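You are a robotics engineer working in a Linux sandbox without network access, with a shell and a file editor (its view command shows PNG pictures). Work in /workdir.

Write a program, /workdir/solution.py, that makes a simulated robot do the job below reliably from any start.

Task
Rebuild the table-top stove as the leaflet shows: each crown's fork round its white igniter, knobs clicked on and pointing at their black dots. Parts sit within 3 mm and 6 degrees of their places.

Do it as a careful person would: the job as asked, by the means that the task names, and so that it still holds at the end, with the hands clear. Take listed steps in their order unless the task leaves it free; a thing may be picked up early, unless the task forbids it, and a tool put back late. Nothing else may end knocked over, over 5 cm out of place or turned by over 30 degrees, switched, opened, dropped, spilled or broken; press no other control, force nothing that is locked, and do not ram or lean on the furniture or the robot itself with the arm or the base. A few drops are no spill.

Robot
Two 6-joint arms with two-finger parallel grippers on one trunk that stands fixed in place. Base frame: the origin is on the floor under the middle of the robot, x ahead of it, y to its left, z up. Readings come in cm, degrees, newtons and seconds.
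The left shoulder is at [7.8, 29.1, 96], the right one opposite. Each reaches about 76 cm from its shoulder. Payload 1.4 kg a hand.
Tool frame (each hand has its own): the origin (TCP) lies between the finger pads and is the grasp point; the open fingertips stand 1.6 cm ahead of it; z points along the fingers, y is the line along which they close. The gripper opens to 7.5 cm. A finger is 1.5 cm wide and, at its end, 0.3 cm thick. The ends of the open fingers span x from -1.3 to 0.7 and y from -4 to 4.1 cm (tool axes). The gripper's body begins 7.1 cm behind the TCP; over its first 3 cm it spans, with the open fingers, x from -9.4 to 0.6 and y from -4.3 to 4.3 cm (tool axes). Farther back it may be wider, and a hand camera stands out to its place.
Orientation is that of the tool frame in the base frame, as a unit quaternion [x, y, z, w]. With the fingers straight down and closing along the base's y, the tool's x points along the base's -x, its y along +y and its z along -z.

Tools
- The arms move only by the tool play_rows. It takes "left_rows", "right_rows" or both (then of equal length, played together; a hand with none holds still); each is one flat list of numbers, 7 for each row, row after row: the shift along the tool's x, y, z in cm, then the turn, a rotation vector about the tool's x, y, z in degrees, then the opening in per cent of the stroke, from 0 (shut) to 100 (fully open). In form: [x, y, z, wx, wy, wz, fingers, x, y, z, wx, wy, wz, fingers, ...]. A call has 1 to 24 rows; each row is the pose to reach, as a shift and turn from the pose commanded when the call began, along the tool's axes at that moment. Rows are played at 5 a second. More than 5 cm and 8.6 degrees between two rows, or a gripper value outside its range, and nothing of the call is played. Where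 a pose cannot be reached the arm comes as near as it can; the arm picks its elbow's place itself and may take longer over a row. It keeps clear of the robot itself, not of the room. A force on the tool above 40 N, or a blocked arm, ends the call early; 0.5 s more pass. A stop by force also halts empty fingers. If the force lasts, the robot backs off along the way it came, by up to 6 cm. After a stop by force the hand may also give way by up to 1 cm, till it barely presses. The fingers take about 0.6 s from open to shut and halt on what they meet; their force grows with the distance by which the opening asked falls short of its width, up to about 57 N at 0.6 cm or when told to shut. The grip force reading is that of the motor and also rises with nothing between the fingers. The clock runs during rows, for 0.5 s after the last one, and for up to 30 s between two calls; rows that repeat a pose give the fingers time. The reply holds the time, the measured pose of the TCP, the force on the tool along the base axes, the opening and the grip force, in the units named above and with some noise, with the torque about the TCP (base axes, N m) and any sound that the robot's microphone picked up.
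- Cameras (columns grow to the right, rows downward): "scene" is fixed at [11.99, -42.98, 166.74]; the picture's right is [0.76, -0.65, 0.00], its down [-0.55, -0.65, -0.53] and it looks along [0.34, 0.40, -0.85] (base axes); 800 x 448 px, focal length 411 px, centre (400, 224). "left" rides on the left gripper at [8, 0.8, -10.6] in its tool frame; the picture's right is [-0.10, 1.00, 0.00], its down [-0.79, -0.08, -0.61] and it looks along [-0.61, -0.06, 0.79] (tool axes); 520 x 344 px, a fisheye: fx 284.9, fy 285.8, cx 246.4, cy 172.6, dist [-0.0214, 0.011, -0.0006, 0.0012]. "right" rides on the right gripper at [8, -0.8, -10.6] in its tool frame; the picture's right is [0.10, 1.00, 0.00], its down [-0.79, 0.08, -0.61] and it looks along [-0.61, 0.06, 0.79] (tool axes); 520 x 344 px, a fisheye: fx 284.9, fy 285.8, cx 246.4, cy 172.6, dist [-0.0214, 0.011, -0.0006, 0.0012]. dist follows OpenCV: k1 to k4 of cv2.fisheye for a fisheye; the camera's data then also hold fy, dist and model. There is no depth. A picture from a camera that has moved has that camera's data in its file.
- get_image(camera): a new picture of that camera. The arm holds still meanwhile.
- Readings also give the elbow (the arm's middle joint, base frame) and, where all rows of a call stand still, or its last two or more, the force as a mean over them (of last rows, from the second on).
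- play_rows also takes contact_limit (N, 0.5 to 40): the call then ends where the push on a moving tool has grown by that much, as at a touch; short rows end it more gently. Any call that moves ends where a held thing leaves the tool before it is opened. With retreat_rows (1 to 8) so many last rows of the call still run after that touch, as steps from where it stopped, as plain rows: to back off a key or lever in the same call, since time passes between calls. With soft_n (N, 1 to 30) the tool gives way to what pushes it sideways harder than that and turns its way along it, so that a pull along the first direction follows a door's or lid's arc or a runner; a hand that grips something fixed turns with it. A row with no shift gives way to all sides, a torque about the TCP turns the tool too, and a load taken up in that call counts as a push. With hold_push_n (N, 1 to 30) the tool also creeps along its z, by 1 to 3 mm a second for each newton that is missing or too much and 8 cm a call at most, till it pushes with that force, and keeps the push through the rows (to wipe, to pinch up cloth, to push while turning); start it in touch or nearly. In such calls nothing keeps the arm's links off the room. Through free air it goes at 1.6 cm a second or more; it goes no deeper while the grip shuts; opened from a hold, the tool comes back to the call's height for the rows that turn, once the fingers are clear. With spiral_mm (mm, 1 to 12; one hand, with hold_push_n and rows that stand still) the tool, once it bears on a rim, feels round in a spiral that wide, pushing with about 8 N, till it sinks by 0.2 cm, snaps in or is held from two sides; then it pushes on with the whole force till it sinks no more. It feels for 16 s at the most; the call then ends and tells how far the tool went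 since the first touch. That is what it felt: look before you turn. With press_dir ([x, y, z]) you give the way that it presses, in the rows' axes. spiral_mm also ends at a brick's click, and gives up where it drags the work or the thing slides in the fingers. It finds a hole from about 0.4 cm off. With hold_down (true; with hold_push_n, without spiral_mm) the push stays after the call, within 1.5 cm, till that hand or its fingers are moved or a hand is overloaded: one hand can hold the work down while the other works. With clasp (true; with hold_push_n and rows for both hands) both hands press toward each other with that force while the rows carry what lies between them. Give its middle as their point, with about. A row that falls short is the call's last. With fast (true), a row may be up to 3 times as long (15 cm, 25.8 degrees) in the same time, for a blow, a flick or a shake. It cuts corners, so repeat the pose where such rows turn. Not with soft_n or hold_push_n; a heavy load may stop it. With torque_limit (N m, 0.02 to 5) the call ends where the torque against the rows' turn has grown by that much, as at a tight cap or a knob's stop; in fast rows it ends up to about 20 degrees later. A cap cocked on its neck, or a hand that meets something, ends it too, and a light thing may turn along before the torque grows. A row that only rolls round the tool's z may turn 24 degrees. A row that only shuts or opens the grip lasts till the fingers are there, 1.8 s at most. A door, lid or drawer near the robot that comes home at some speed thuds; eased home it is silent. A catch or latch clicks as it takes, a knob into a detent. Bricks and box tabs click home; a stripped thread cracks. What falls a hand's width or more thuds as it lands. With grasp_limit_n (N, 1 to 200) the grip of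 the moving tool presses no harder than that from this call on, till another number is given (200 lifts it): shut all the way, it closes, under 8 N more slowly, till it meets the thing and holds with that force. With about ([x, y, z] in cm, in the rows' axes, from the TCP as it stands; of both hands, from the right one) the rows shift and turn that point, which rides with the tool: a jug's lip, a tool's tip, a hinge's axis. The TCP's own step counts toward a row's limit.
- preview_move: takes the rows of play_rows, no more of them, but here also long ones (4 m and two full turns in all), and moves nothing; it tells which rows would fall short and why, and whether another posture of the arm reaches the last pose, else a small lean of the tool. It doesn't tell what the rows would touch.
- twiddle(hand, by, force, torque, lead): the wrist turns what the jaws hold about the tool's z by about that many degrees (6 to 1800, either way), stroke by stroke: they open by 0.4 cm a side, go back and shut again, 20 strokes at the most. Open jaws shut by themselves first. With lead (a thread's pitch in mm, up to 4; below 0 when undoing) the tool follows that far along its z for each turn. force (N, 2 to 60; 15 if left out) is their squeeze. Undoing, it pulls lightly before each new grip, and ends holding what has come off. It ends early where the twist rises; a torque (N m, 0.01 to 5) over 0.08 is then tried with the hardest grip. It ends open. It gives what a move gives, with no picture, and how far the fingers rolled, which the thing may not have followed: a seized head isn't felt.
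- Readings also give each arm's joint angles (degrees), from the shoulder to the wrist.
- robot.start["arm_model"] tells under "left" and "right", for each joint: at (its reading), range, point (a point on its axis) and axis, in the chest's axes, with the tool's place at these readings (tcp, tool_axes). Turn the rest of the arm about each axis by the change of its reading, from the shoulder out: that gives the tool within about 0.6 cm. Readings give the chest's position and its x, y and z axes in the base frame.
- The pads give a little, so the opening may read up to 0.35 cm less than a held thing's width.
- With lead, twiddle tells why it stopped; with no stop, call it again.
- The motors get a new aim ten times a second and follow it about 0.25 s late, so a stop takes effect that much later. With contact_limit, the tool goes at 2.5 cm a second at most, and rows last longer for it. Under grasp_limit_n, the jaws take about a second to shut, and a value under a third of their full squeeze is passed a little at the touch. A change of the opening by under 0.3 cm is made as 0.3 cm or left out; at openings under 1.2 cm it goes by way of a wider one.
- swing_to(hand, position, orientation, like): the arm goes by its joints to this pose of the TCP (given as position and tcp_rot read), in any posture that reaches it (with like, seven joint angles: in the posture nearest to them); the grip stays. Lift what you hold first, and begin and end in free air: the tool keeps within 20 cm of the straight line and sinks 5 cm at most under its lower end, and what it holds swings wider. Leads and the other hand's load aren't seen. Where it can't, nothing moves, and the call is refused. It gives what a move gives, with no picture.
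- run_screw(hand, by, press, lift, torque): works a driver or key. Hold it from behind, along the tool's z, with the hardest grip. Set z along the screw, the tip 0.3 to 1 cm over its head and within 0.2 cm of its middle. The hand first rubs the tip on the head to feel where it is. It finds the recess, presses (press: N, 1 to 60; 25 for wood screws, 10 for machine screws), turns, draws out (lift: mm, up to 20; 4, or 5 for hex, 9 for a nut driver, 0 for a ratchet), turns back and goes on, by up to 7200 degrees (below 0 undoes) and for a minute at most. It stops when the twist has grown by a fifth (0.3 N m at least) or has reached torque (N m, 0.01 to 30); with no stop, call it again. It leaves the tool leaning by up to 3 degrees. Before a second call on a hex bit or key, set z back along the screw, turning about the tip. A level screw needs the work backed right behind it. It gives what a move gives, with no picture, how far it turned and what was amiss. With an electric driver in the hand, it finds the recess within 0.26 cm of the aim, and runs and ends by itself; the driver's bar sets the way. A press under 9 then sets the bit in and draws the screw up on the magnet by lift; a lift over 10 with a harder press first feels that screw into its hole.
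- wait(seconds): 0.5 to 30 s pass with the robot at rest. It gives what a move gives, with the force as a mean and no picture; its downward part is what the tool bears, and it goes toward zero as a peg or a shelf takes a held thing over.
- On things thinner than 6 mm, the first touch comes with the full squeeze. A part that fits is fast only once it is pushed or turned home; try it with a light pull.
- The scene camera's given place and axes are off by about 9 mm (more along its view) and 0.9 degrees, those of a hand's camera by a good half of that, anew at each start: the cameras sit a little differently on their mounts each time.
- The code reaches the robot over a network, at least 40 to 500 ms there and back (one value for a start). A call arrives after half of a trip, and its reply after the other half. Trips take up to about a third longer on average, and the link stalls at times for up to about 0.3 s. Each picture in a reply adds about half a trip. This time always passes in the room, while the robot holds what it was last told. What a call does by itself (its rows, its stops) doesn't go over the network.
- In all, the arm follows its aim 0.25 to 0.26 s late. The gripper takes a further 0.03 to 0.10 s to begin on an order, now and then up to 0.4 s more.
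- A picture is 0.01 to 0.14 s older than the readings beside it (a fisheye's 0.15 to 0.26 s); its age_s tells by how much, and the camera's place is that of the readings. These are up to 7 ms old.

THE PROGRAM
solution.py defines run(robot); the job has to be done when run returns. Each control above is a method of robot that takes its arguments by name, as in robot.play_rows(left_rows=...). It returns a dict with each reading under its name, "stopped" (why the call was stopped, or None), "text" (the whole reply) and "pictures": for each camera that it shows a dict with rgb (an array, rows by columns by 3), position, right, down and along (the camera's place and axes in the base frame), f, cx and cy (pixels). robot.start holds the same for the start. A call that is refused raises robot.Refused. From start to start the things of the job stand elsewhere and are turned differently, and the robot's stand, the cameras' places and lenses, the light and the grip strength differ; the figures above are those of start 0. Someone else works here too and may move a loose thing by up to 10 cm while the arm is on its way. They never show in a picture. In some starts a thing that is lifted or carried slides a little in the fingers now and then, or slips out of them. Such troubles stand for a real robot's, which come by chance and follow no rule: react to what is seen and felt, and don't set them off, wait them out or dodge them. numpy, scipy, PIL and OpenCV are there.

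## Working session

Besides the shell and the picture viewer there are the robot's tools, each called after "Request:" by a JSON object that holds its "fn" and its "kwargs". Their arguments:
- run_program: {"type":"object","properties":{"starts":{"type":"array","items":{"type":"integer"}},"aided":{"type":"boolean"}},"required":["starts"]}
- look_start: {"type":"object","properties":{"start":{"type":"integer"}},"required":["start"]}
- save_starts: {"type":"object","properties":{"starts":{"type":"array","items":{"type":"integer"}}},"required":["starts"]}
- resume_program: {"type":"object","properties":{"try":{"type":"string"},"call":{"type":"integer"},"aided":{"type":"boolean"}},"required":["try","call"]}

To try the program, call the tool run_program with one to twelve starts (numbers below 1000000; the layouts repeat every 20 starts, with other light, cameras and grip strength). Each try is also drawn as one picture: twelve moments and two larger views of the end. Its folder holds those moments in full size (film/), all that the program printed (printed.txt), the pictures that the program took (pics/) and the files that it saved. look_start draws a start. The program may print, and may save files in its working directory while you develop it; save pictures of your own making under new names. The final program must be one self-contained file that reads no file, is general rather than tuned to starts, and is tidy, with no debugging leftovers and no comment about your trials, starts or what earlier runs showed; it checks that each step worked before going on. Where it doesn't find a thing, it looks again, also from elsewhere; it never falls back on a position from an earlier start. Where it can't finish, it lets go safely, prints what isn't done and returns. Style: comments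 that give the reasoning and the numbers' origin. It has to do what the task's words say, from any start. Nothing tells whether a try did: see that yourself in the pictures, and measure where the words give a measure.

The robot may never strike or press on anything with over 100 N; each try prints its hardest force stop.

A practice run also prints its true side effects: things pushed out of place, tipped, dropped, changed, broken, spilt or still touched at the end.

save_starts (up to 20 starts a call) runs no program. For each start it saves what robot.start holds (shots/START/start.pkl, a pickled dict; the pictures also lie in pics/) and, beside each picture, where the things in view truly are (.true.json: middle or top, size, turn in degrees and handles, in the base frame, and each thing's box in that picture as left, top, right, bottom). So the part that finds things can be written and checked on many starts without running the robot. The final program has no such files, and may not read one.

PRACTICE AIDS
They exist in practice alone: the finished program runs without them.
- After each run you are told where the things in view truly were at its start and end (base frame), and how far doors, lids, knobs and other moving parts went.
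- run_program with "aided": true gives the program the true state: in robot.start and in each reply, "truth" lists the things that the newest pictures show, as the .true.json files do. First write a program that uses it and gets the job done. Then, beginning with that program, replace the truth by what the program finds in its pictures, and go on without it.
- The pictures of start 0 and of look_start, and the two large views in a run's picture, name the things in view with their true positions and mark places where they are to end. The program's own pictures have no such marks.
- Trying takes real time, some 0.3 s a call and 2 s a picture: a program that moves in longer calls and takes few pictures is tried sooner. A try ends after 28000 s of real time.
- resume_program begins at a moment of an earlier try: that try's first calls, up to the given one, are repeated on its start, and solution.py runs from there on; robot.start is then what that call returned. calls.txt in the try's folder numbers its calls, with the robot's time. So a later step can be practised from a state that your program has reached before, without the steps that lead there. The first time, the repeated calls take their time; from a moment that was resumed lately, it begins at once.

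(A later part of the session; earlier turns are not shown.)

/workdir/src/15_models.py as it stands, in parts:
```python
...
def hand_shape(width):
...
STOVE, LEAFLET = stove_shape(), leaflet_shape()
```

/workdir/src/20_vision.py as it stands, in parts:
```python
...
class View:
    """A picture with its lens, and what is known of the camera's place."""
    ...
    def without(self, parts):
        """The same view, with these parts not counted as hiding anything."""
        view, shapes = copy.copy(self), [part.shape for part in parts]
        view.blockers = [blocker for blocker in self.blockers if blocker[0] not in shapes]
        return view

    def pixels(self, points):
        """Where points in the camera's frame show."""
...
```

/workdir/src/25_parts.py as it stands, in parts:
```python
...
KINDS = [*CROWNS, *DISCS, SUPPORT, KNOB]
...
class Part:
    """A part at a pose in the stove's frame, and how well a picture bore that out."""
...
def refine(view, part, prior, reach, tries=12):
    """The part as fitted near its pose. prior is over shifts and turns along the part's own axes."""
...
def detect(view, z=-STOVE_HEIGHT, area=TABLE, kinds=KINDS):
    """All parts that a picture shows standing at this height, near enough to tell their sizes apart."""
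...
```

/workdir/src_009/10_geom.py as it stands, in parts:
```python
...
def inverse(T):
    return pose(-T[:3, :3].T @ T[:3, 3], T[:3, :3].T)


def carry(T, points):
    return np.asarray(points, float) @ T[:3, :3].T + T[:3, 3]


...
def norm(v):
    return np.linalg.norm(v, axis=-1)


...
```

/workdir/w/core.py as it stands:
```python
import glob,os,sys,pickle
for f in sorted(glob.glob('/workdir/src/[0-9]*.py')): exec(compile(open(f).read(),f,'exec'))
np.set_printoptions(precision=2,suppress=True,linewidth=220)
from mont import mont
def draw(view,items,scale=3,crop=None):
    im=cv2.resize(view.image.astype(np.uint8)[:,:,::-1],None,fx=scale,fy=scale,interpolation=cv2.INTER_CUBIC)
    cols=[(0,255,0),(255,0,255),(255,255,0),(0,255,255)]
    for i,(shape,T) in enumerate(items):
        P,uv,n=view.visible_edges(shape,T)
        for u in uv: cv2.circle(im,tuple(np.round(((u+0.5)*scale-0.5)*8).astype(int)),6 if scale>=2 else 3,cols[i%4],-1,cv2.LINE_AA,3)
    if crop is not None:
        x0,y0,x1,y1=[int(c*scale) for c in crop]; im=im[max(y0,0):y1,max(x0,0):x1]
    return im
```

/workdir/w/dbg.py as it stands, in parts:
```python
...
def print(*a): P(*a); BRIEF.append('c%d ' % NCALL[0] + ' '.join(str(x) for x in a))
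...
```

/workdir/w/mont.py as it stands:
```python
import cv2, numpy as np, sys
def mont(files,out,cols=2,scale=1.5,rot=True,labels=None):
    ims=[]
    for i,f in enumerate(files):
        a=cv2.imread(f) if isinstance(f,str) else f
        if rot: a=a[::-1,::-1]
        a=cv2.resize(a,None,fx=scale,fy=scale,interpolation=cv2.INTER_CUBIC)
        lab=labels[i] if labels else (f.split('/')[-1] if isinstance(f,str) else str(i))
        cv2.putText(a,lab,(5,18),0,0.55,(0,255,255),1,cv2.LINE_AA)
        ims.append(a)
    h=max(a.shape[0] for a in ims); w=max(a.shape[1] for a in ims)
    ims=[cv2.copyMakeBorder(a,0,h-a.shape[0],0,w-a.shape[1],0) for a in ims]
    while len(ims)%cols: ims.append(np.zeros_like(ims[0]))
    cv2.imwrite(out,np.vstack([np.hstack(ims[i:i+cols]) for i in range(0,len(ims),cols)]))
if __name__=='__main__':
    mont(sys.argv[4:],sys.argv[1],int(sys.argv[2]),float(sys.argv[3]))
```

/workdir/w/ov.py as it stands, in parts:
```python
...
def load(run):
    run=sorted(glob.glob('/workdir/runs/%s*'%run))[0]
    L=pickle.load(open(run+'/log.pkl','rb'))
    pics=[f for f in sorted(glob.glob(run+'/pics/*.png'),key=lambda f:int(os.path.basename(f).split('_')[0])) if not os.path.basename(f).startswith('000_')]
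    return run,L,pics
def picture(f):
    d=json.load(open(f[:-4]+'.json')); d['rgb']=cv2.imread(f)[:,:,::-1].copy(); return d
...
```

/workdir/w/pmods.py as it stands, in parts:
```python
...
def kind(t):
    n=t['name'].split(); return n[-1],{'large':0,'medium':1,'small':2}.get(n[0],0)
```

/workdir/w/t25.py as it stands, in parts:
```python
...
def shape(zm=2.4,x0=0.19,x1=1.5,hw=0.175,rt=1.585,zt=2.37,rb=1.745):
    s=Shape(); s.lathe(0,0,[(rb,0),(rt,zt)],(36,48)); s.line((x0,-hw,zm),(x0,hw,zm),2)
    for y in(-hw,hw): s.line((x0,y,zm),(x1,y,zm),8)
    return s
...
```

```bash
cd /workdir && cat src/20_vision.py src/40_plan.py w/dbg.py
```

```text
# ----------------------------------------------------------------------------------------------
# Pictures, and fitting shapes to their edges.
# ----------------------------------------------------------------------------------------------

FAINT_STEP = 5.0  # grey levels per pixel: above the grain of the wood and of the cameras


class View:
    """A picture with its lens, and what is known of the camera's place."""

    def __init__(self, picture):
        self.image = picture['rgb'].astype(np.float32)
        self.focal = np.array([picture['f'], picture.get('fy', picture['f'])])
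        self.centre = np.array([picture['cx'], picture['cy']])
        self.bend = picture.get('dist') if picture.get('model') == 'fisheye' else None
        axes = np.array([picture['right'], picture['down'], picture['along']]).T
        self.told = pose(picture['position'], Rotation.from_matrix(axes).as_matrix())
        self.room = None    # the stove's frame as seen from the camera
        self.blockers = []  # (shape, pose in the camera's frame) of what may hide a thing
        smooth = cv2.GaussianBlur(self.image, (0, 0), 0.8)
        gy, gx = np.gradient(smooth, axis=(0, 1))
        tensor = np.stack([(gx * gx).sum(2), (gx * gy).sum(2), (gy * gy).sum(2)], axis=2)
        # Direction and strength of the edges; the strength levels off, so that faint edges count too.
        self.grain = tensor / (tensor[..., :1] + tensor[..., 2:] + FAINT_STEP ** 2)

    def without(self, parts):
        """The same view, with these parts not counted as hiding anything."""
        view, shapes = copy.copy(self), [part.shape for part in parts]
        view.blockers = [blocker for blocker in self.blockers if blocker[0] not in shapes]
        return view

    def pixels(self, points):
        """Where points in the camera's frame show."""
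        x, z = points[..., :2], points[..., 2:]
        if self.bend is None:
            return x / np.maximum(z, 1e-3) * self.focal + self.centre
        r = norm(x)[..., None] + 1e-9
        t = np.arctan2(r, z)
        t = t * np.polyval([*self.bend[::-1], 1], np.minimum(t, 1.3) ** 2)
        return x * t / r * self.focal + self.centre

    def inside(self, uv, margin):
        size = np.array(self.image.shape[1::-1])
        return ((uv > margin) & (uv < size - 1 - margin)).all(-1)

    def sample(self, uv, image=None):
        flat = uv.reshape(-1, uv.shape[-2], 2).astype(np.float32)
        image = self.image if image is None else image
        out = cv2.remap(image, flat[..., 0], flat[..., 1], cv2.INTER_LINEAR, borderMode=cv2.BORDER_REPLICATE)
        return out.reshape(uv.shape[:-1] + image.shape[2:])

    def free(self, points, but=None, grow=0.15):
        """Which points (camera's frame) are in the picture and not behind something."""
        free = self.inside(self.pixels(points), 4)
        for shape, T in self.blockers:
            if shape is not but and free.any():
                back = inverse(T)
                free[free] = ~shape.hides(back[:3, 3], carry(back, points[free]), grow)
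        return free

    def visible_edges(self, shape, T):
        """The samples of a shape, at T in the camera's frame, that can be seen."""
        eye = inverse(T)[:3, 3]
        P, tangents = shape.edges(eye)
        keep = self.free(carry(T, P), but=shape)
        keep[keep] = ~shape.hides(eye, P[keep], -0.02)
        P, tangents = P[keep], tangents[keep]
        uv = self.pixels(carry(T, P))
        along = unit(self.pixels(carry(T, P + 0.01 * tangents)) - uv)
        return P, uv, along[:, ::-1] * (1, -1)

    def colours(self, points):
        """The logarithms of red, green and blue at points (camera's frame), and which of them show."""
        return np.log(self.sample(self.pixels(points)) + 8), self.free(points)

    def ring_scores(self, area, z, templates, cell=0.2):
        """The places on a level plane where the edges run in circles, for each set of radii.

        area is (x from, x to, y from, y to). Gives lists of (score, x, y), the best first.
        """
        x, y = np.meshgrid(np.arange(*area[:2], 4 * cell), np.arange(*area[2:], 4 * cell), indexing='ij')
        points = carry(self.room, np.stack([x, y, np.full_like(x, z)], axis=2))
        free = self.free(points.reshape(-1, 3)).reshape(x.shape)
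        rows, columns = np.indices((4 * x.shape[0] - 3, 4 * x.shape[1] - 3), np.float32) / 4
        uv, free = (cv2.remap(a.astype(np.float32), columns, rows, cv2.INTER_LINEAR) for a in (self.pixels(points), free))
        (ux, vx), (uy, vy) = (np.moveaxis(np.gradient(uv, axis=k), 2, 0) for k in (0, 1))
        xx, xy, yy = np.moveaxis(self.sample(uv, self.grain), 2, 0)
        a = xx * ux * ux + 2 * xy * ux * vx + yy * vx * vx
        b = xx * ux * uy + xy * (ux * vy + uy * vx) + yy * vx * vy
        c = xx * uy * uy + 2 * xy * uy * vy + yy * vy * vy
        strength = (xx + yy) / (a + c + 1e-9) * (free > 0.9)
        found = []
        for radii in templates:
            half = int(1.15 * max(radii) / cell) + 3
            dx, dy = (np.indices((2 * half + 1,) * 2) - half) * cell
            ring = sum(np.exp(-0.5 * ((np.hypot(dx, dy) - r) / max(0.6 * cell, 0.05 * r)) ** 2) / r for r in radii)
            angle = 2 * np.arctan2(dy, dx)
            score = (cv2.filter2D((a - c) * strength, -1, ring * np.cos(angle), borderType=cv2.BORDER_CONSTANT)
                     + cv2.filter2D(2 * b * strength, -1, ring * np.sin(angle), borderType=cv2.BORDER_CONSTANT)) / ring.sum()
            i, j = np.nonzero((score == cv2.dilate(score, np.ones((15, 15)))) & (score > 0.15))
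            found.append(sorted(zip(score[i, j], area[0] + i * cell, area[2] + j * cell), reverse=True))
        return found

    def steps_across(self, uv, normals, reach):
        """Colour steps on a line of +-reach pixels across each sample: offsets and heights."""
        s = np.arange(-reach - 2, reach + 2.01, 0.5)
        line = uv[:, None] + s[:, None] * normals[:, None]
        along = normals[:, None, ::-1] * (1, -1)
        colours = sum(self.sample(line + k * along) for k in (-1.2, 0, 1.2)) / 3
        slope = gaussian_filter1d(colours, 1.3, axis=1, order=1) * 2
        g = norm(slope)
        before, here, after = g[:, 2:-4], g[:, 3:-3], g[:, 4:-2]
        peak = (here > before) & (here >= after)
        offset = s[3:-3] + 0.25 * (before - after) / np.minimum(before - 2 * here + after, -1e-6)
        best = np.argsort(-here * peak, axis=1)[:, :max(2, int(reach * 0.6))]
        rows = np.arange(len(uv))[:, None]
        return (offset * peak)[rows, best], (here * peak)[rows, best]


class Match:
    """What fit() found: the parameters, their covariance, and how well the edges bear them out."""

    def __init__(self, x, covariance, support, count, score):
        self.x, self.covariance, self.support, self.count, self.score = x, covariance, support, count, score


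def gather(terms, x, reach):
    """Edge candidates near each visible sample, and how the samples move with the parameters."""
    J, offsets, weights, owners = [], [], [], []
    for i, (view, shape, place) in enumerate(terms):
        P, uv, normals = view.visible_edges(shape, place(x))
        if not len(P):
            continue
        J.append(np.stack([((view.pixels(carry(place(x + d), P)) - uv) * normals).sum(1) / 1e-3
                           for d in np.eye(len(x)) * 1e-3], axis=1))
        offset, height = view.steps_across(uv, normals, reach)
        offsets.append(offset)
        weights.append(height ** 2 / (height ** 2 + FAINT_STEP ** 2))
        owners.append(np.full(len(P), i))
    return [np.concatenate(a) for a in (J, offsets, weights, owners)] if J else None


def settle(J, offsets, weights, pull, x, starts, widths):
    """Soft matching of samples to candidates, narrowed step by step, from several starts at once."""
    d = starts - x
    for width in widths:
        miss = offsets - (d @ J.T)[..., None]
        near = weights * np.exp(-0.5 * (miss / width) ** 2)
        total = near.sum(-1) + 0.25
        sure = near.sum(-1) / total
        noise = 3 * max(width, 1.0) ** 2  # neighbouring samples err together
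        H = (J.T * sure[:, None]) @ J / noise + pull
        g = ((near * offsets).sum(-1) / total) @ J / noise - pull @ x
        d = np.linalg.solve(H, g[..., None])[..., 0]
    score = np.log(total / 0.25).sum(1) - 0.5 * (((x + d) @ pull) * (x + d)).sum(1)
    best = score.argmax()
    return x + d[best], H[best], near[best].max(-1), score[best]


def fit(terms, prior, reach=8, tries=12):
    """Fits parameters x, zero but for the prior (covariance or deviations), to edges in pictures.

    Each term is (view, shape, place), where place(x) is the shape's pose in the camera's frame.
    """
    prior = np.diag(np.square(prior)) if np.ndim(prior) == 1 else prior
    pull = np.linalg.inv(prior)
    x = np.zeros(len(pull))
    for wide in (True, False, False):
        found = gather(terms, x, reach if wide else 3)
        if found is None:
            return Match(x, prior, np.zeros(len(terms)), np.zeros(len(terms)), 0.0)
        J, offsets, weights, owners = found
        starts, widths = x[None], (1.0, 0.8, 0.7, 0.7)
        if wide:
            starts = np.random.default_rng(0).standard_normal((tries, len(x))) @ np.linalg.cholesky(prior).T
            starts *= np.minimum(1, 0.5 * reach / (np.sqrt(((starts @ J.T) ** 2).mean(1, keepdims=True)) + 1e-9))
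            starts[0] = 0
            widths = np.geomspace(max(reach / 3.5, 1.0), 0.8, 10)
        x, H, near, score = settle(J, offsets, weights, pull, x, starts, widths)
    count = np.bincount(owners, minlength=len(terms))
    support = np.bincount(owners, near, len(terms)) / np.maximum(count, 1)
    return Match(x, np.linalg.inv(H), support, count, score)


# ----------------------------------------------------------------------------------------------
# Planning. The burners lie so far out that the fingers have to tilt forward to reach them, and a
# part must be taken with the tilt and the side that its seat will ask for. Where that can't be
# done as the part lies, it is first set down elsewhere or turned, or passed to the other arm.
# ----------------------------------------------------------------------------------------------

HEADINGS, TILTS = np.arange(0, 360, 15), np.r_[0:40:5, 40:66:2]
HOVER = 4.5    # over a grip: the fingers then clear every part, and the camera sees the part well
REGRASP = 5.0  # the cost of setting a part down on the way
SPOTS = ([(x, y) for x in (-20, -17) for y in range(-28, 29, 4)]
         + [(x, y) for x in (-12, -6, 0) for y in (-35, -30, -26, 26, 30, 35)])  # where parts may be set down
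TABLE_TOP = (-24, 30, -42, 42)


class Obstacles:
    """All that stands on the table, as upright blocks with round corners."""

    def __init__(self, parts):
        # x, y, half length, half width, corner radius, top
        blocks = [(20, 0, 43, 200, 5, -STOVE_HEIGHT), (-0.15, 0, 10.3, 20.9, 0.5, 0), (24, 0, 9, 21.5, 2, 24)]
        for y in STATIONS:
            blocks += [(BURNER_X, y, 0, 0, 5.33, PLATE_TOP), (SPINDLE_X, y, 0, 0, 0.3, 1.36)]
        for part in parts:
            x, y, z = part.place[:3, 3]
            blocks.append((x, y, 0, 0, part.kind.radius, z + part.kind.height))
            if part.kind.fork:
                blocks.append((*carry(part.place, (-part.kind.radius - 0.6, 0, 0))[:2], 0, 0, 0.9, z + 0.5))
        self.blocks = np.array(blocks)

    def gaps(self, points):
        """The distances from points (..., 3) to each block."""
        b = self.blocks
        aside = norm(np.maximum(np.abs(points[..., None, :2] - b[:, :2]) - b[:, 2:4], 0)) - b[:, 4]
        above = points[..., None, 2] - b[:, 5]
        return np.where((aside > 0) & (above > 0), np.hypot(aside, above), np.maximum(aside, above))

    def round_hand(self, tools, width, floor=-np.inf):
        """The room round the hand at these poses. The fingers may come near what is lower than floor."""
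        points, radii = hand_points(width)
        gaps = self.gaps(points @ np.swapaxes(tools[..., :3, :3], -1, -2) + tools[..., None, :3, 3]) - radii[:, None]
        return np.where((radii[:, None] == 0) & (self.blocks[:, 5] < floor), np.inf, gaps).min((-1, -2))

    def round_part(self, kind, place):
        """The room beside a part that stands at this pose, whatever its turn."""
        higher = self.blocks[:, 5] > place[2, 3] + 0.1
        return self.gaps(place[:3, 3] - (0, 0, 50))[higher].min() - kind.radius - kind.fork

    def round_load(self, part, tools):
        """The room under a held part with the hand at these poses."""
        rim = carry(part.place, [r * (part.kind.radius + part.kind.fork) * level(a) for a in range(0, 360, 30) for r in (0.5, 1)])
        return self.gaps(rim @ np.swapaxes(tools[..., :3, :3], -1, -2) + tools[..., None, :3, 3]).min((-1, -2))


def grip_costs(arm, kind, place, obstacles, grips):
    """How awkward it is for this arm to hold a part at this pose with each grip; inf if it can't."""
    tools = place @ grips
    (q, spare, margin), (_, spare_over, margin_over) = arm.solve(tools), arm.solve(shifted(tools, (0, 0, HOVER)))
    spare, margin = np.minimum(spare, spare_over), np.minimum(margin, margin_over)
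    can = (spare > 0.45) & (margin > 4)
    room = np.zeros(can.shape)
    room[can] = obstacles.round_hand(tools[can], kind.width + 2 * kind.approach, place[2, 3] + 0.6)
    # A stretched arm leaves no play for a part that has slid, and a tilted hand sees it only flatly.
    tilt = 180 - np.degrees(np.arccos(np.clip(tools[..., 2, 2], -1, 1)))
    cost = (1.5 * np.maximum(0, 2.5 - spare) + 0.1 * np.maximum(0, 15 - margin) + 4 * np.maximum(0, 1.6 - room)
            + (tilt / 35) ** 2 + 0.8 * np.maximum(0, tilt - 52) + (q[..., 5] / 110) ** 2 + (q[..., 0] / 45) ** 2)
    return np.where(can & (room > 0.35), cost, np.inf)


def spots_for(part, obstacles):
    """Places on the table to set this part down, its own among them, each with a cost."""
    spots = []
    for x, y in [part.place[:2, 3], *SPOTS]:
        spot = upright(x, y, -STOVE_HEIGHT)
        room = obstacles.round_part(part.kind, spot)
        edge = min(x - TABLE_TOP[0], TABLE_TOP[1] - x, y - TABLE_TOP[2], TABLE_TOP[3] - y) - part.kind.radius
        if room > 0.5 and edge > 0:
            spots.append((spot, 0.04 * norm(spot[:2, 3] - part.place[:2, 3]) + max(0, 2 - room) + 0.3 * max(0, 3 - edge)))
    return spots


class Plan:
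    """The next move of a part: which arm takes it how, and where it goes."""

    def __init__(self, cost, part, arm, heading, tilt, skew, target, final):
        self.cost, self.part, self.arm, self.target, self.final = cost, part, arm, target, final
        self.taking, self.holding = part.kind.grip(heading, tilt, skew), part.kind.grip(heading, tilt)


def plan_for(part, home, arms, obstacles):
    """The cheapest way to bring a part home, with one stop on the way at most. None if there is none."""
    kind, count = part.kind, len(HEADINGS)
    grips = np.array([[[kind.grip(heading, tilt, skew) for tilt in TILTS] for heading in HEADINGS] for skew in kind.skews])
    sides = np.array([kind.grip_cost(heading) for heading in HEADINGS])[:, None]
    turned = (np.arange(count)[:, None] + np.arange(count)) % count

    def costs(place):
        """Indexed by arm, by the part's turn from this pose, by heading and by tilt."""
        return np.array([grip_costs(arm, kind, place, obstacles, grips[0])[turned] for arm in arms])

    def cheapest(total, target, final):
        a, k, h, t = np.unravel_index(total.argmin(), total.shape)
        return Plan(total.min(), part, arms[a], HEADINGS[h], TILTS[t], kind.skews[takes[a, :, h, t].argmin()],
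                    target @ upright(0, 0, 0, HEADINGS[k]), final)

    takes = np.array([grip_costs(arm, kind, part.level(), obstacles, grips) for arm in arms])
    takes += np.abs(kind.skews)[:, None, None] / 6 + sides
    take = takes.min(1, keepdims=True)
    seat = 2 * costs(home)  # the seat asks for more care than the table
    seat[:, HEADINGS % (kind.period or 1) != 0] = np.inf
    plans = [cheapest(take + seat, home, True)]
    if plans[0].cost > seat.min() + REGRASP:
        for spot, cost in spots_for(part, obstacles):
            stop = costs(spot)
            onward = (stop + sides + seat.min(1, keepdims=True)).min((0, 2, 3))
            plans.append(cheapest(take + 0.5 * stop + (onward + cost + REGRASP)[:, None, None], spot, False))
    best = min(plans, key=lambda plan: plan.cost)
    return best if np.isfinite(best.cost) else None


# ---- development logging (not part of the final program) ----
import pickle, time, traceback, functools, builtins
SPENT = {}; LOG = []; CALLS = []; CTX = []; NPIC = [0]; NCALL = [0]; LAST = {}; LINES = []; BRIEF = []
np.set_printoptions(precision=2, suppress=True, linewidth=200)
def P(*a): LINES.append('  ' * len(CTX) + ' '.join(str(x) for x in a))
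def print(*a): P(*a); BRIEF.append('c%d ' % NCALL[0] + ' '.join(str(x) for x in a))
def _wrap(cls, name, before=None, after=None, nest=False):
    f = getattr(cls, name, None)
    if f is None: return
    def g(*a, **k):
        if before: before(*a, **k)
        if nest: CTX.append(name)
        try: r = f(*a, **k)
        finally:
            if nest: CTX.pop()
        if after: after(r, *a, **k)
        return r
    setattr(cls, name, g)
class Spy:
    def __init__(s, robot): s._r = robot; s.start = robot.start; s.Refused = robot.Refused
    def __getattr__(s, n):
        f = getattr(s._r, n)
        def g(**k):
            t0 = time.time(); r = f(**k); NCALL[0] += 1; SPENT[n] = SPENT.get(n, 0) + time.time() - t0
            if n == 'get_image': NPIC[0] += 1
            if 'time' in r: LAST['r'] = r
            if 'truth' in r: LAST['truth'] = r['truth']
            for line in r.get('text', '').split('\n'):
                if 'heard' in line.lower(): (P if 'snap' in line else print)('SOUND', line[:160])
            if r.get('stopped'): print('STOP', r['stopped'][11:].replace('the ', ''))
            return r
        return g
_wrap(Arm, 'fit_stove', after=lambda r, *a: LAST.update(m=r))
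_wrap(Arm, 'play', after=lambda r, arm, path: CALLS.append(dict(call=NCALL[0], hand=arm.name, ctx=list(CTX), q=arm.q, aim=arm.aim, tool=arm.tool(), width=arm.width, force=LAST['r'][arm.name + '_ft_force'], rows=len(path))))
def _fix(r, arm, view, things):
    m = LAST['m']; r = m.count[0] > 110 and m.support[0] > STOVE_SEEN
    LOG.append(dict(n=NPIC[0], call=NCALL[0], hand=arm.name, ctx=list(CTX), room=view.room, mount=arm.mount, width=arm.width, tool=arm.tool(), q=arm.q, aim=arm.aim,
        things=[(KINDS.index(p.kind), p.place) for p in things], held=arm.held and (KINDS.index(arm.held.kind), arm.held.place), truth=LAST.get('truth'), fixed=r, sup=m.support[0], cnt=m.count[0], u=arm.unknowns.copy()))
    LAST['fix'] = '#%d c%d fix%s %.2f/%d d%.2f' % (NPIC[0], NCALL[0], '' if r else ' NO', m.support[0], m.count[0], norm(m.x[:3]))
    if not arm.held: P(LAST['fix'])
_wrap(Arm, 'fix', after=_fix)
def _load(r, arm, view, *a):
    T = arm.tool() @ arm.held.place; LOG[-1]['held'] = (KINDS.index(arm.held.kind), arm.held.place); LOG[-1]['taken'] = LAST['taken']
    P(LAST['fix'], 'load%s %.2f' % ('' if r else ' NO', arm.held.support), 'SLID' if arm.taken is not LAST['taken'] else '', unstep(inverse(arm.held.place) @ LAST['taken']).round(1), 'at', T[:3, 3], 'lean %.1f yaw %.1f w %.2f' % (lean_of(T), yaw_of(T), arm.width))
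_wrap(Arm, 'fit_load', before=lambda arm, v: LAST.update(taken=arm.taken), after=_load)
def _scan(r, job, view, *a):
    LOG[-1]['found'] = [(KINDS.index(p.kind), p.place) for p in job.loose]; P('loose', len(job.loose), ' '.join('%s(%.0f,%.0f%s)' % (''.join(w[0] for w in p.kind.name.split()), *p.place[:2, 3], '^' if p.place[2, 3] > -2 else '') for p in job.loose))
_wrap(Job, 'scan', after=_scan)
_wrap(Job, 'close_up', after=lambda r, job, view, part: (LOG[-1].update(found=[(KINDS.index(part.kind), part.place)]), P('close', part.place[:3, 3], '%.1f' % yaw_of(part.place), 'miss', (part.place @ LAST['plan'].taking - job.active.tool())[:3, 3])))
def _sit(r, job, view, part):
    LOG[-1].update(found=[(KINDS.index(r.kind), r.place)], home=part.place); P('SITS', r.kind.name, '%.2f' % r.support, np.round(r.misfit(part.place), 2))
_wrap(Job, 'sitting', after=_sit)
_wrap(Job, 'take', nest=True, before=lambda job, p: (LAST.update(plan=p), P('TAKE', p.part.kind.name, p.arm.name, p.part.place[:3, 3], 'tilt %d head %d cost %.1f' % (180 - lean_of(p.holding), bearing(-(p.part.place @ p.taking)[:3, 0]), p.cost), 'final' if p.final else p.target[:2, 3], 'c%d' % NCALL[0])))
for n in ('seat', 'set_down', 'clear_hand', 'survey', 'explore', 'click', 'push_in', 'lower', 'let_go'): _wrap(Job, n, nest=True, before=(lambda n: lambda *a, **k: P(n, 'c%d' % NCALL[0], np.round(a[1:4], 0) if n == 'survey' else ''))(n))
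_wrap(Arm, 'press', after=lambda r, arm, f: P('press %.0f' % -f[-1][2], (arm.tool() @ arm.held.place)[:3, 3] if arm.held else '', LAST['r'].get(arm.name + '_mean force', LAST['r'][arm.name + '_ft_force'])))
_run = run
def run(robot):
    t0 = time.time()
    try: _run(Spy(robot))
    except Exception: print(traceback.format_exc())
    finally:
        pickle.dump(dict(log=LOG, calls=CALLS, truth=robot.start.get('truth')), open('log.pkl', 'wb'))
        open('log.txt', 'w').write('\n'.join(LINES) + '\n')
        builtins.print(' | '.join(b.replace('Setback: the ', '')[:60] for b in BRIEF if 'was stopped' not in b)[:700]); builtins.print('calls', NCALL[0], 'pics', NPIC[0], 'robot time', LAST['r']['time'], 'real %.0f' % (time.time() - t0))
```

```bash
cd /workdir && ls runs | tail -14; for s in 9; do grep -n -E "TAKE|Setback|STOP|SITS|SLID|Not done" runs/013_start$s/log.txt | cut -c1-190 | head -70; done
```

```text
010_start3
012_start3
013_start1
013_start10
013_start12
013_start13
013_start14
013_start15
013_start3
013_start4
013_start5
013_start6
013_start8
013_start9
30:TAKE large crown right [-18.81  10.11  -4.73] tilt 10 head -34 cost 39.4 [-18.81  10.11] c21
45:TAKE large crown left [-18.97   9.94  -4.75] tilt 56 head -29 cost 32.9 final c38
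61:    #23 c67 fix 0.57/353 d0.22 load 0.72 SLID [-0.3  0.  -0.2  0.3  0.9 -0.1] at [ 3.23 13.89  0.68] lean 1.2 yaw 1.0 w 5.37
65:  SITS large crown 0.79 [0.09 0.01 0.11 0.99]
66:TAKE medium crown right [-18.69   0.59  -4.8 ] tilt 48 head -57 cost 7.2 final c71
86:  SITS medium crown 0.73 [ 0.05  0.02  0.33 -0.58]
87:TAKE small crown right [-16.55 -10.51  -4.78] tilt 19 head 22 cost 13.0 [-17. -12.] c109
102:TAKE small crown right [-17.1  -11.96  -4.75] tilt 50 head -29 cost 6.8 final c125
118:    #47 c159 fix 0.66/368 d0.11 load 0.67 SLID [ 0.2  0.1  0.1  2.  -3.5  0.1] at [ 2.94 -0.14  0.46] lean 3.5 yaw 0.3 w 3.70
122:  SITS small crown 0.78 [ 0.05  0.    0.62 -0.5 ]
123:TAKE large disc right [-10.76 -29.73  -4.8 ] tilt 14 head -14 cost 35.7 [-17.  -8.] c163
138:TAKE large disc left [-16.71  -8.08  -4.75] tilt 56 head -15 cost 29.4 final c181
147:Setback: the left arm cannot reach [ 2.3 14.8  7.2].
153:TAKE large disc left [-16.66  -8.38  -4.66] tilt 56 head -15 cost 29.9 final c201
156:Setback: the large disc does not lie as it was seen before.
161:TAKE large disc left [-16.81  -8.16  -4.78] tilt 56 head -14 cost 29.7 final c209
164:Setback: the large disc does not lie as it was seen before.
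169:TAKE large disc left [-16.82  -8.18  -4.78] tilt 56 head -14 cost 29.9 final c219
172:Setback: the large disc does not lie as it was seen before.
177:TAKE large disc left [-16.83  -8.17  -4.77] tilt 56 head -14 cost 29.9 final c229
180:Setback: the large disc does not lie as it was seen before.
185:TAKE large disc left [-16.82  -8.17  -4.77] tilt 56 head -14 cost 30.0 final c239
188:Setback: the large disc does not lie as it was seen before.
193:TAKE large disc left [-16.84  -8.16  -4.77] tilt 56 head -14 cost 30.0 final c249
196:Setback: the large disc does not lie as it was seen before.
201:TAKE large disc left [-16.83  -8.2   -4.78] tilt 56 head -14 cost 30.1 final c259
204:Setback: the large disc does not lie as it was seen before.
209:TAKE large disc left [-16.82  -8.18  -4.78] tilt 56 head -14 cost 30.2 final c269
212:Setback: the large disc does not lie as it was seen before.
217:TAKE large disc left [-16.81  -8.2   -4.78] tilt 56 head -14 cost 30.3 final c279
220:Setback: the large disc is not where it was.
225:TAKE large disc left [-16.83  -8.17  -4.77] tilt 56 head -14 cost 30.3 final c289
228:Setback: the large disc does not lie as it was seen before.
230:TAKE medium disc right [-23.42 -35.62  -4.77] tilt 44 head -44 cost 5.0 final c295
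237:Setback: the right arm cannot reach [  2.4 -13.4   7.5].
243:TAKE medium disc right [-23.   -36.01  -4.72] tilt 44 head -45 cost 5.0 final c311
252:Setback: the right arm cannot reach [  2.6 -13.6   7.4].
258:TAKE medium disc right [-22.96 -35.99  -4.77] tilt 44 head -45 cost 5.0 final c329
267:Setback: the right arm cannot reach [  2.6 -13.6   7.4].
273:TAKE medium disc right [-22.7  -36.29  -4.8 ] tilt 44 head -45 cost 5.0 final c346
282:Setback: the right arm cannot reach [  2.3 -13.5   7.3].
288:TAKE medium disc right [-21.84 -36.79  -4.74] tilt 44 head -45 cost 5.0 final c366
297:Setback: the right arm cannot reach [  2.6 -13.6   7.4].
303:TAKE medium disc right [-21.79 -36.75  -4.8 ] tilt 44 head -45 cost 5.0 final c385
312:Setback: the right arm cannot reach [  2.5 -13.4   7.4].
318:TAKE medium disc right [-20.91 -36.97  -4.67] tilt 44 head -45 cost 5.0 final c401
327:Setback: the right arm cannot reach [  2.5 -13.5   7.3].
333:TAKE medium disc right [-20.48 -37.14  -4.74] tilt 44 head -45 cost 5.0 final c418
342:Setback: the right arm cannot reach [  2.6 -13.6   7.4].
348:TAKE medium disc right [-20.25 -37.37  -4.77] tilt 44 head -45 cost 5.0 final c435
353:Setback: the medium disc is not where it was.
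358:TAKE medium disc right [-20.2  -37.35  -4.79] tilt 44 head -45 cost 5.0 final c444
367:Setback: the right arm cannot reach [  2.5 -13.4   7.4].
373:TAKE medium disc right [-19.97 -37.55  -4.68] tilt 44 head -45 cost 5.0 final c460
384:Setback: the right arm cannot reach [  2.6 -13.5   7.3].
390:TAKE medium disc right [-19.83 -37.61  -4.74] tilt 44 head -45 cost 5.0 final c480
399:Setback: the right arm cannot reach [  2.4 -13.5   7.3].
405:TAKE small disc right [ -3.53 -41.61  -4.52] tilt 48 head -45 cost 8.3 final c496
408:Setback: the small disc does not lie as it was seen before.
410:TAKE small disc right [ -9.48 -38.16  -4.76] tilt 48 head -44 cost 9.2 final c500
419:Setback: the right arm cannot reach [2.4 0.7 7.3].
425:TAKE small disc right [ -9.11 -38.25  -4.7 ] tilt 48 head -44 cost 9.0 final c516
434:Setback: the right arm cannot reach [2.5 0.5 7.5].
440:TAKE small disc right [ -8.61 -38.26  -4.67] tilt 48 head -44 cost 8.9 final c533
449:Setback: the right arm cannot reach [2.5 0.5 7.3].
455:TAKE small disc right [ -8.34 -38.52  -4.67] tilt 48 head -44 cost 8.8 final c551
464:Setback: the right arm cannot reach [2.3 0.5 7.3].
470:TAKE small disc right [ -8.03 -38.38  -4.62] tilt 48 head -45 cost 8.7 final c569
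479:Setback: the right arm cannot reach [2.6 0.6 7.4].
485:TAKE small disc right [ -7.94 -38.67  -4.69] tilt 48 head -45 cost 8.9 final c588
```

```bash
cd /workdir && sed -n 136,176p runs/013_start9/log.txt | cut -c1-200; cat w/ov.py
```

```text
    let_go c178 
      press 1 [-16.67  -8.11  -4.72] [-2.0, 0.4, 0.6]
TAKE large disc left [-16.71  -8.08  -4.75] tilt 56 head -15 cost 29.4 final c181
  #53 c185 fix 0.47/486 d0.25
  loose 9 k(-17,-22) k(-18,19) ps(-15,32) ps(7,-32) md(-23,-36) sd(-10,-38) ps(5,34) k(-24,-18) ld(-17,-8)
  close [-16.59  -8.11  -4.73] 30.0 miss [-0.35 -0.01 -4.67]
  #54 c187 fix NO 0.59/28 d0.30
  close [-16.73  -8.17  -4.58] 30.0 miss [-0.31  0.16 -0.52]
  #55 c191 fix NO 0.68/39 d0.44
  close [-16.74  -8.2   -4.66] 30.0 miss [ 0.02 -0.08 -0.  ]
seat c193 
Setback: the left arm cannot reach [ 2.3 14.8  7.2].
clear_hand c193 
  lower c195 
    press 3 [-16.66  -8.38  -4.75] [-0.2, 2.2, 3.4]
    let_go c198 
      press 1 [-16.51  -8.36  -4.64] [-1.0, 2.7, 0.6]
TAKE large disc left [-16.66  -8.38  -4.66] tilt 56 head -15 cost 29.9 final c201
  #56 c203 fix 0.69/593 d0.13
  loose 8 k(-17,-22) k(-18,19) ps(-15,32) ps(7,-32) md(-23,-36) sd(-10,-38) ps(5,34) k(-24,-17)
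Setback: the large disc does not lie as it was seen before.
clear_hand c203 
survey c205 [-17.  -8.   0.]
  #57 c209 fix 0.61/448 d0.09
  loose 9 k(-17,-22) k(-18,19) ps(-15,32) ps(7,-32) md(-23,-36) sd(-10,-38) ps(5,34) k(-24,-17) ld(-17,-8)
TAKE large disc left [-16.81  -8.16  -4.78] tilt 56 head -14 cost 29.7 final c209
  #58 c213 fix 0.67/540 d0.12
  loose 8 k(-17,-22) k(-18,19) ps(-15,32) ps(7,-32) md(-23,-36) ps(5,34) k(-24,-17) sd(-8,-41)
Setback: the large disc does not lie as it was seen before.
clear_hand c213 
survey c215 [-17.  -8.   0.]
  #59 c219 fix 0.59/466 d0.14
  loose 9 k(-17,-22) k(-18,19) ps(-15,32) ps(7,-32) md(-23,-36) ps(5,34) k(-24,-17) sd(-8,-41) ld(-17,-8)
TAKE large disc left [-16.82  -8.18  -4.78] tilt 56 head -14 cost 29.9 final c219
  #60 c223 fix 0.53/531 d0.16
  loose 9 k(-17,-22) k(-18,19) ps(-15,32) ps(7,-32) md(-23,-36) ps(5,34) k(-24,-18) sd(-9,-38) sd(-7,-41)
Setback: the large disc does not lie as it was seen before.
clear_hand c223 
survey c225 [-17.  -8.   0.]
  #61 c229 fix 0.63/441 d0.02
  loose 10 k(-17,-22) k(-18,19) ps(-15,32) ps(7,-32) md(-23,-36) ps(5,34) k(-24,-18) sd(-9,-38) sd(-7,-41) ld(-17,-8)
# usage: ov.py RUN n1 n2 ... [-z zoom] [-raw]
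from core import *
import json
def load(run):
    run=sorted(glob.glob('/workdir/runs/%s*'%run))[0]
    L=pickle.load(open(run+'/log.pkl','rb'))
    pics=[f for f in sorted(glob.glob(run+'/pics/*.png'),key=lambda f:int(os.path.basename(f).split('_')[0])) if not os.path.basename(f).startswith('000_')]
    return run,L,pics
def picture(f):
    d=json.load(open(f[:-4]+'.json')); d['rgb']=cv2.imread(f)[:,:,::-1].copy(); return d
def view_of(e,pics):
    v=View(picture(pics[e['n']-1])); v.room=e['room']; hand=inverse(e['mount'])
    v.blockers=[(hand_shape(e['width']),hand),(STOVE,v.room),(LEAFLET,v.room)]+[(KINDS[k].shape,v.room@p) for k,p in e['things']]
    if e['held']: v.blockers.append((KINDS[e['held'][0]].shape,hand@e['held'][1]))
    return v
if __name__=='__main__':
    a=sys.argv[1:]; raw='-raw' in a; z=float(a[a.index('-z')+1]) if '-z' in a else 0
    ns=[int(x) for x in a[1:(a.index('-z') if '-z' in a else None)] if x[0]!='-']
    run,L,pics=load(a[0]); ims=[]
    for n in ns:
        e=[e for e in L['log'] if e['n']==n][-1]; v=view_of(e,pics); hand=inverse(e['mount'])
        items=[(STOVE,v.room)]+([(KINDS[e['held'][0]].shape,hand@e['held'][1])] if e['held'] else [])+[(KINDS[k].shape,v.room@p) for k,p in e.get('found',[])]
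        if z:
            u=v.pixels(carry(hand,(0.3,0,1.0))); w,h=int(380/z),int(250/z); u=np.round(u)
            im=draw(v,[] if raw else items,z,(u[0]-w,u[1]-h,u[0]+w,u[1]+h))
        else: im=draw(v,[] if raw else items,1.5)
        im=np.ascontiguousarray(im[::-1,::-1]); cv2.putText(im,'#%d'%n,(5,20),0,0.7,(0,255,255),2); ims.append(im)
    H=max(i.shape[0] for i in ims); W=max(i.shape[1] for i in ims); ims=[np.pad(i,((0,H-i.shape[0]),(0,W-i.shape[1]),(0,0))) for i in ims]
    if len(ims)>1 and len(ims)%2: ims.append(0*ims[0])
    cv2.imwrite('/workdir/w/a.png',np.vstack([np.hstack(ims[i:i+2]) for i in range(0,len(ims),2)]))
```

```bash
cd /workdir/w && cat core.py | head -40; python ov.py 013_start9 53 56 57 58 -raw
```

```text
import glob,os,sys,pickle
for f in sorted(glob.glob('/workdir/src/[0-9]*.py')): exec(compile(open(f).read(),f,'exec'))
np.set_printoptions(precision=2,suppress=True,linewidth=220)
from mont import mont
def draw(view,items,scale=3,crop=None):
    im=cv2.resize(view.image.astype(np.uint8)[:,:,::-1],None,fx=scale,fy=scale,interpolation=cv2.INTER_CUBIC)
    cols=[(0,255,0),(255,0,255),(255,255,0),(0,255,255)]
    for i,(shape,T) in enumerate(items):
        P,uv,n=view.visible_edges(shape,T)
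        for u in uv: cv2.circle(im,tuple(np.round(((u+0.5)*scale-0.5)*8).astype(int)),6 if scale>=2 else 3,cols[i%4],-1,cv2.LINE_AA,3)
    if crop is not None:
        x0,y0,x1,y1=[int(c*scale) for c in crop]; im=im[max(y0,0):y1,max(x0,0):x1]
    return im
```

View /workdir/w/a.png

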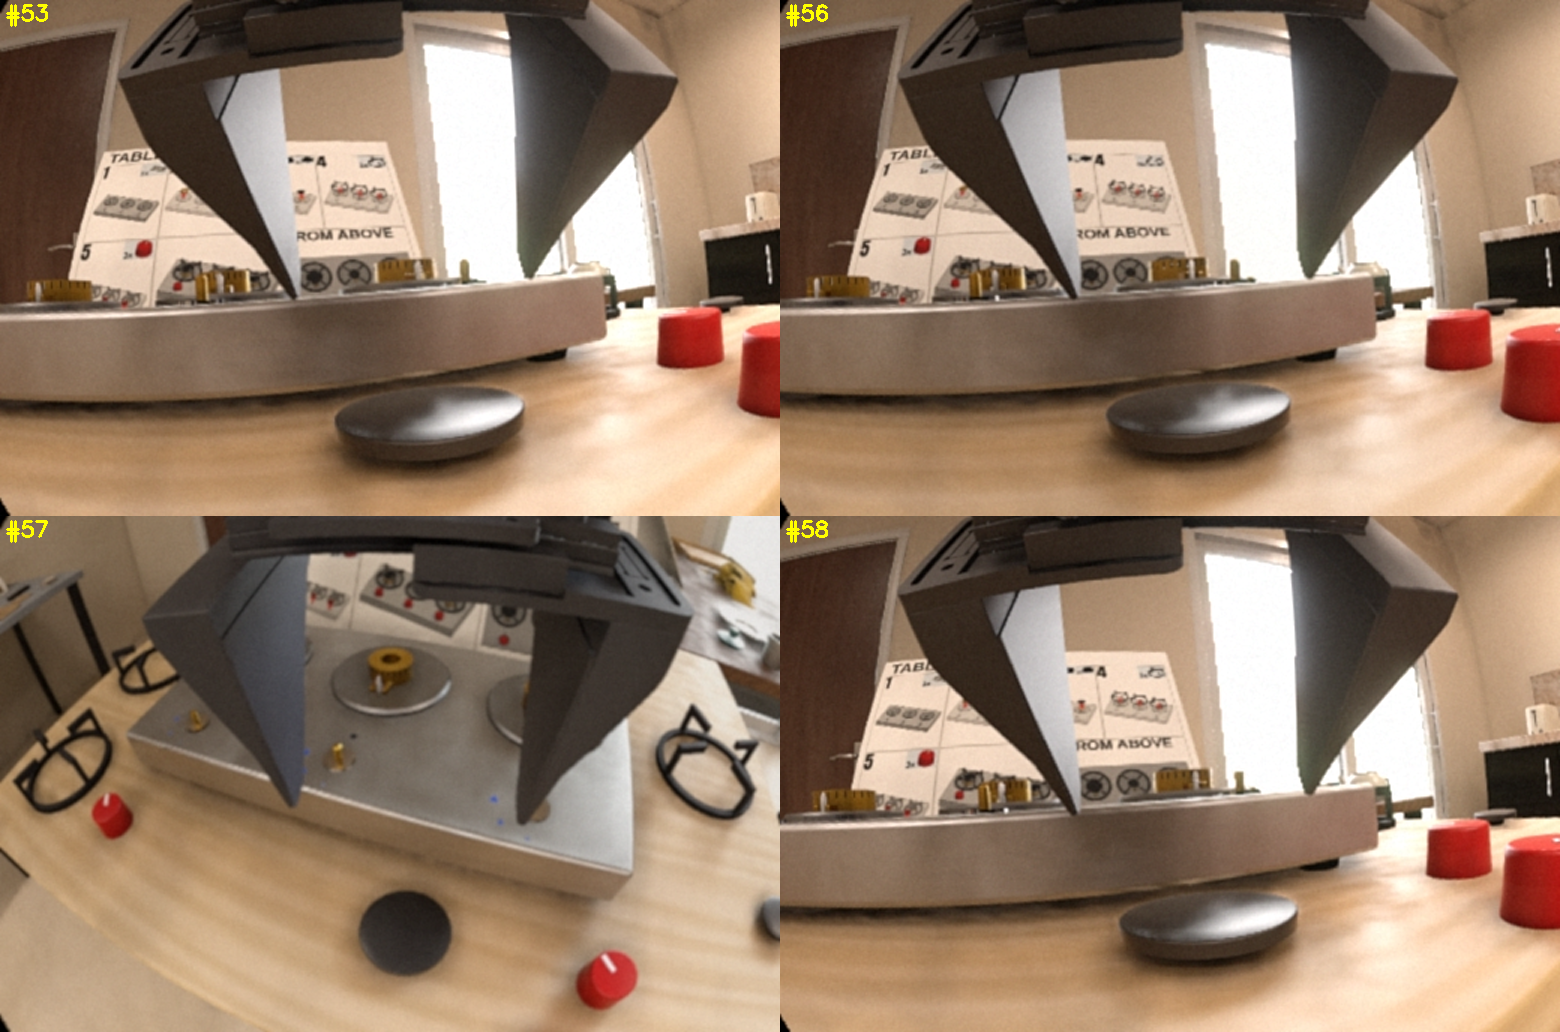

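```bash
cd /workdir/w && cat > t30.py <<'EOF'
# replay scan on logged pictures
from ov import *
def things_of(e):
    return [Part(KINDS[k],p.copy()) for k,p in e['things']]
def dressed(e,pics,parts):
    v=View(picture(pics[e['n']-1])); v.room=e['room']; hand=inverse(e['mount'])
    v.blockers=[(hand_shape(e['width']),hand),(STOVE,v.room),(LEAFLET,v.room)]+[(p.shape,v.room@p.place) for p in parts]
    return v
if __name__=='__main__':
    run,L,pics=load(sys.argv[1]); name=sys.argv[2]
    for n in map(int,sys.argv[3:]):
        e=[e for e in L['log'] if e['n']==n][-1]; parts=things_of(e); v=dressed(e,pics,parts)
        loose=[p for p in parts if p.place[2,3]<-2]
        found=detect(v.without(loose))
        print('#',n,'eye',inverse(v.room)[:3,3],[(p.kind.name,p.place[:3,3].round(1),round(p.support,2)) for p in found])
        for old in loose:
            if name in old.kind.name:
                t=refine(v,old,(0.4,0.4,0.2,0.5,0.5,3),8); t2=refine(v,old,(0.4,0.4,0.2,0.5,0.5,3),16,40)
                print('  ',old.kind.name,old.place[:3,3],'->',t.place[:3,3],'sup %.2f shown %.2f d %.1f'%(t.support,t.shown,t.distance),'| wide',t2.place[:3,3],'%.2f'%t2.support)
EOF
python t30.py 013_start9 "large disc" 53 56 58 60 62 64
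```

```text
# 53 eye [-28.98  -3.78   0.08] [('small disc', array([ -9.6, -37.1,  -4.5]), np.float64(0.67)), ('knob', array([-16.7, -21.6,  -4.6]), np.float64(0.57))]
   large disc [-16.71  -8.08  -4.75] -> [-16.58  -8.12  -4.73] sup 0.50 shown 1.00 d 13.9 | wide [-16.58  -8.11  -4.73] 0.51
# 56 eye [-29.26  -4.19   0.04] [('knob', array([-23.5, -17.5,  -4.6]), np.float64(0.67)), ('knob', array([-16.5, -21.6,  -4.5]), np.float64(0.65))]
   large disc [-16.66  -8.38  -4.66] -> [-16.75  -8.08  -4.46] sup 0.41 shown 1.00 d 14.1 | wide [-16.33  -8.36  -4.55] 0.50
# 58 eye [-29.55  -3.78   0.07] [('knob', array([-23.6, -17.4,  -4.6]), np.float64(0.65)), ('small disc', array([ -7.7, -40.6,  -4.7]), np.float64(0.64))]
   large disc [-16.81  -8.16  -4.78] -> [-16.93  -7.98  -4.42] sup 0.42 shown 1.00 d 14.3 | wide [-16.92  -7.99  -4.42] 0.42
# 60 eye [-29.34  -3.66   0.54] [('knob', array([-16.6, -21.6,  -4.5]), np.float64(0.69)), ('knob', array([-23.5, -17.6,  -4.6]), np.float64(0.68)), ('small disc', array([ -9.1, -38.1,  -4.5]), np.float64(0.64)), ('small disc', array([ -7.4, -41. ,  -4.8]), np.float64(0.64))]
   large disc [-16.82  -8.18  -4.78] -> [-16.38  -8.38  -5.03] sup 0.43 shown 1.00 d 14.3 | wide [-16.69  -8.14  -4.43] 0.47
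# 62 eye [-29.54  -4.17   0.04] [('knob', array([-23.4, -17.7,  -4.7]), np.float64(0.71)), ('small disc', array([ -7.5, -40.6,  -4.7]), np.float64(0.65))]
   large disc [-16.83  -8.17  -4.77] -> [-16.93  -7.94  -4.42] sup 0.40 shown 1.00 d 14.2 | wide [-16.39  -8.35  -4.54] 0.48
# 64 eye [-29.63  -3.89   0.01] [('knob', array([-16.6, -21.5,  -4.5]), np.float64(0.6)), ('knob', array([-23. , -18.4,  -4.7]), np.float64(0.59))]
   large disc [-16.82  -8.17  -4.77] -> [-16.59  -8.27  -5.  ] sup 0.35 shown 1.00 d 14.3 | wide [-16.66  -8.2   -4.49] 0.43
```

```bash
cd /workdir/w && cat > t31.py <<'EOF'
from t30 import *
run,L,pics=load(sys.argv[1]); name=sys.argv[2]; ims=[]
for n in map(int,sys.argv[3:]):
    e=[e for e in L['log'] if e['n']==n][-1]; parts=things_of(e); v=dressed(e,pics,parts)
    for old in parts:
        if name in old.kind.name and old.place[2,3]<-2 and norm((v.room@old.place)[:3,3])<22:
            t2=refine(v,old,(0.4,0.4,0.3,0.5,0.5,3),16,40)
            u=np.round(v.pixels(carry(v.room@t2.place,(0,0,0.8))))
            crop=(u[0]-85,u[1]-45,u[0]+85,u[1]+45)
            a=draw(v,[],4.5,crop); b=draw(v,[(t2.shape,v.room@t2.place)],4.5,crop)
            ims.append(np.hstack([a[::-1,::-1],b[::-1,::-1]])); print(n,t2.place[:3,3],t2.support)
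W=max(i.shape[1] for i in ims)
cv2.imwrite('a.png',np.vstack([np.pad(i,((0,0),(0,W-i.shape[1]),(0,0))) for i in ims]))
EOF
python t31.py 013_start9 "large disc" 53 56 64
```

```text
53 [-16.58  -8.11  -4.73] 0.5074452883852396
56 [-16.89  -8.01  -4.35] 0.41685719647498165
64 [-16.94  -8.03  -4.36] 0.3952257522017317
```

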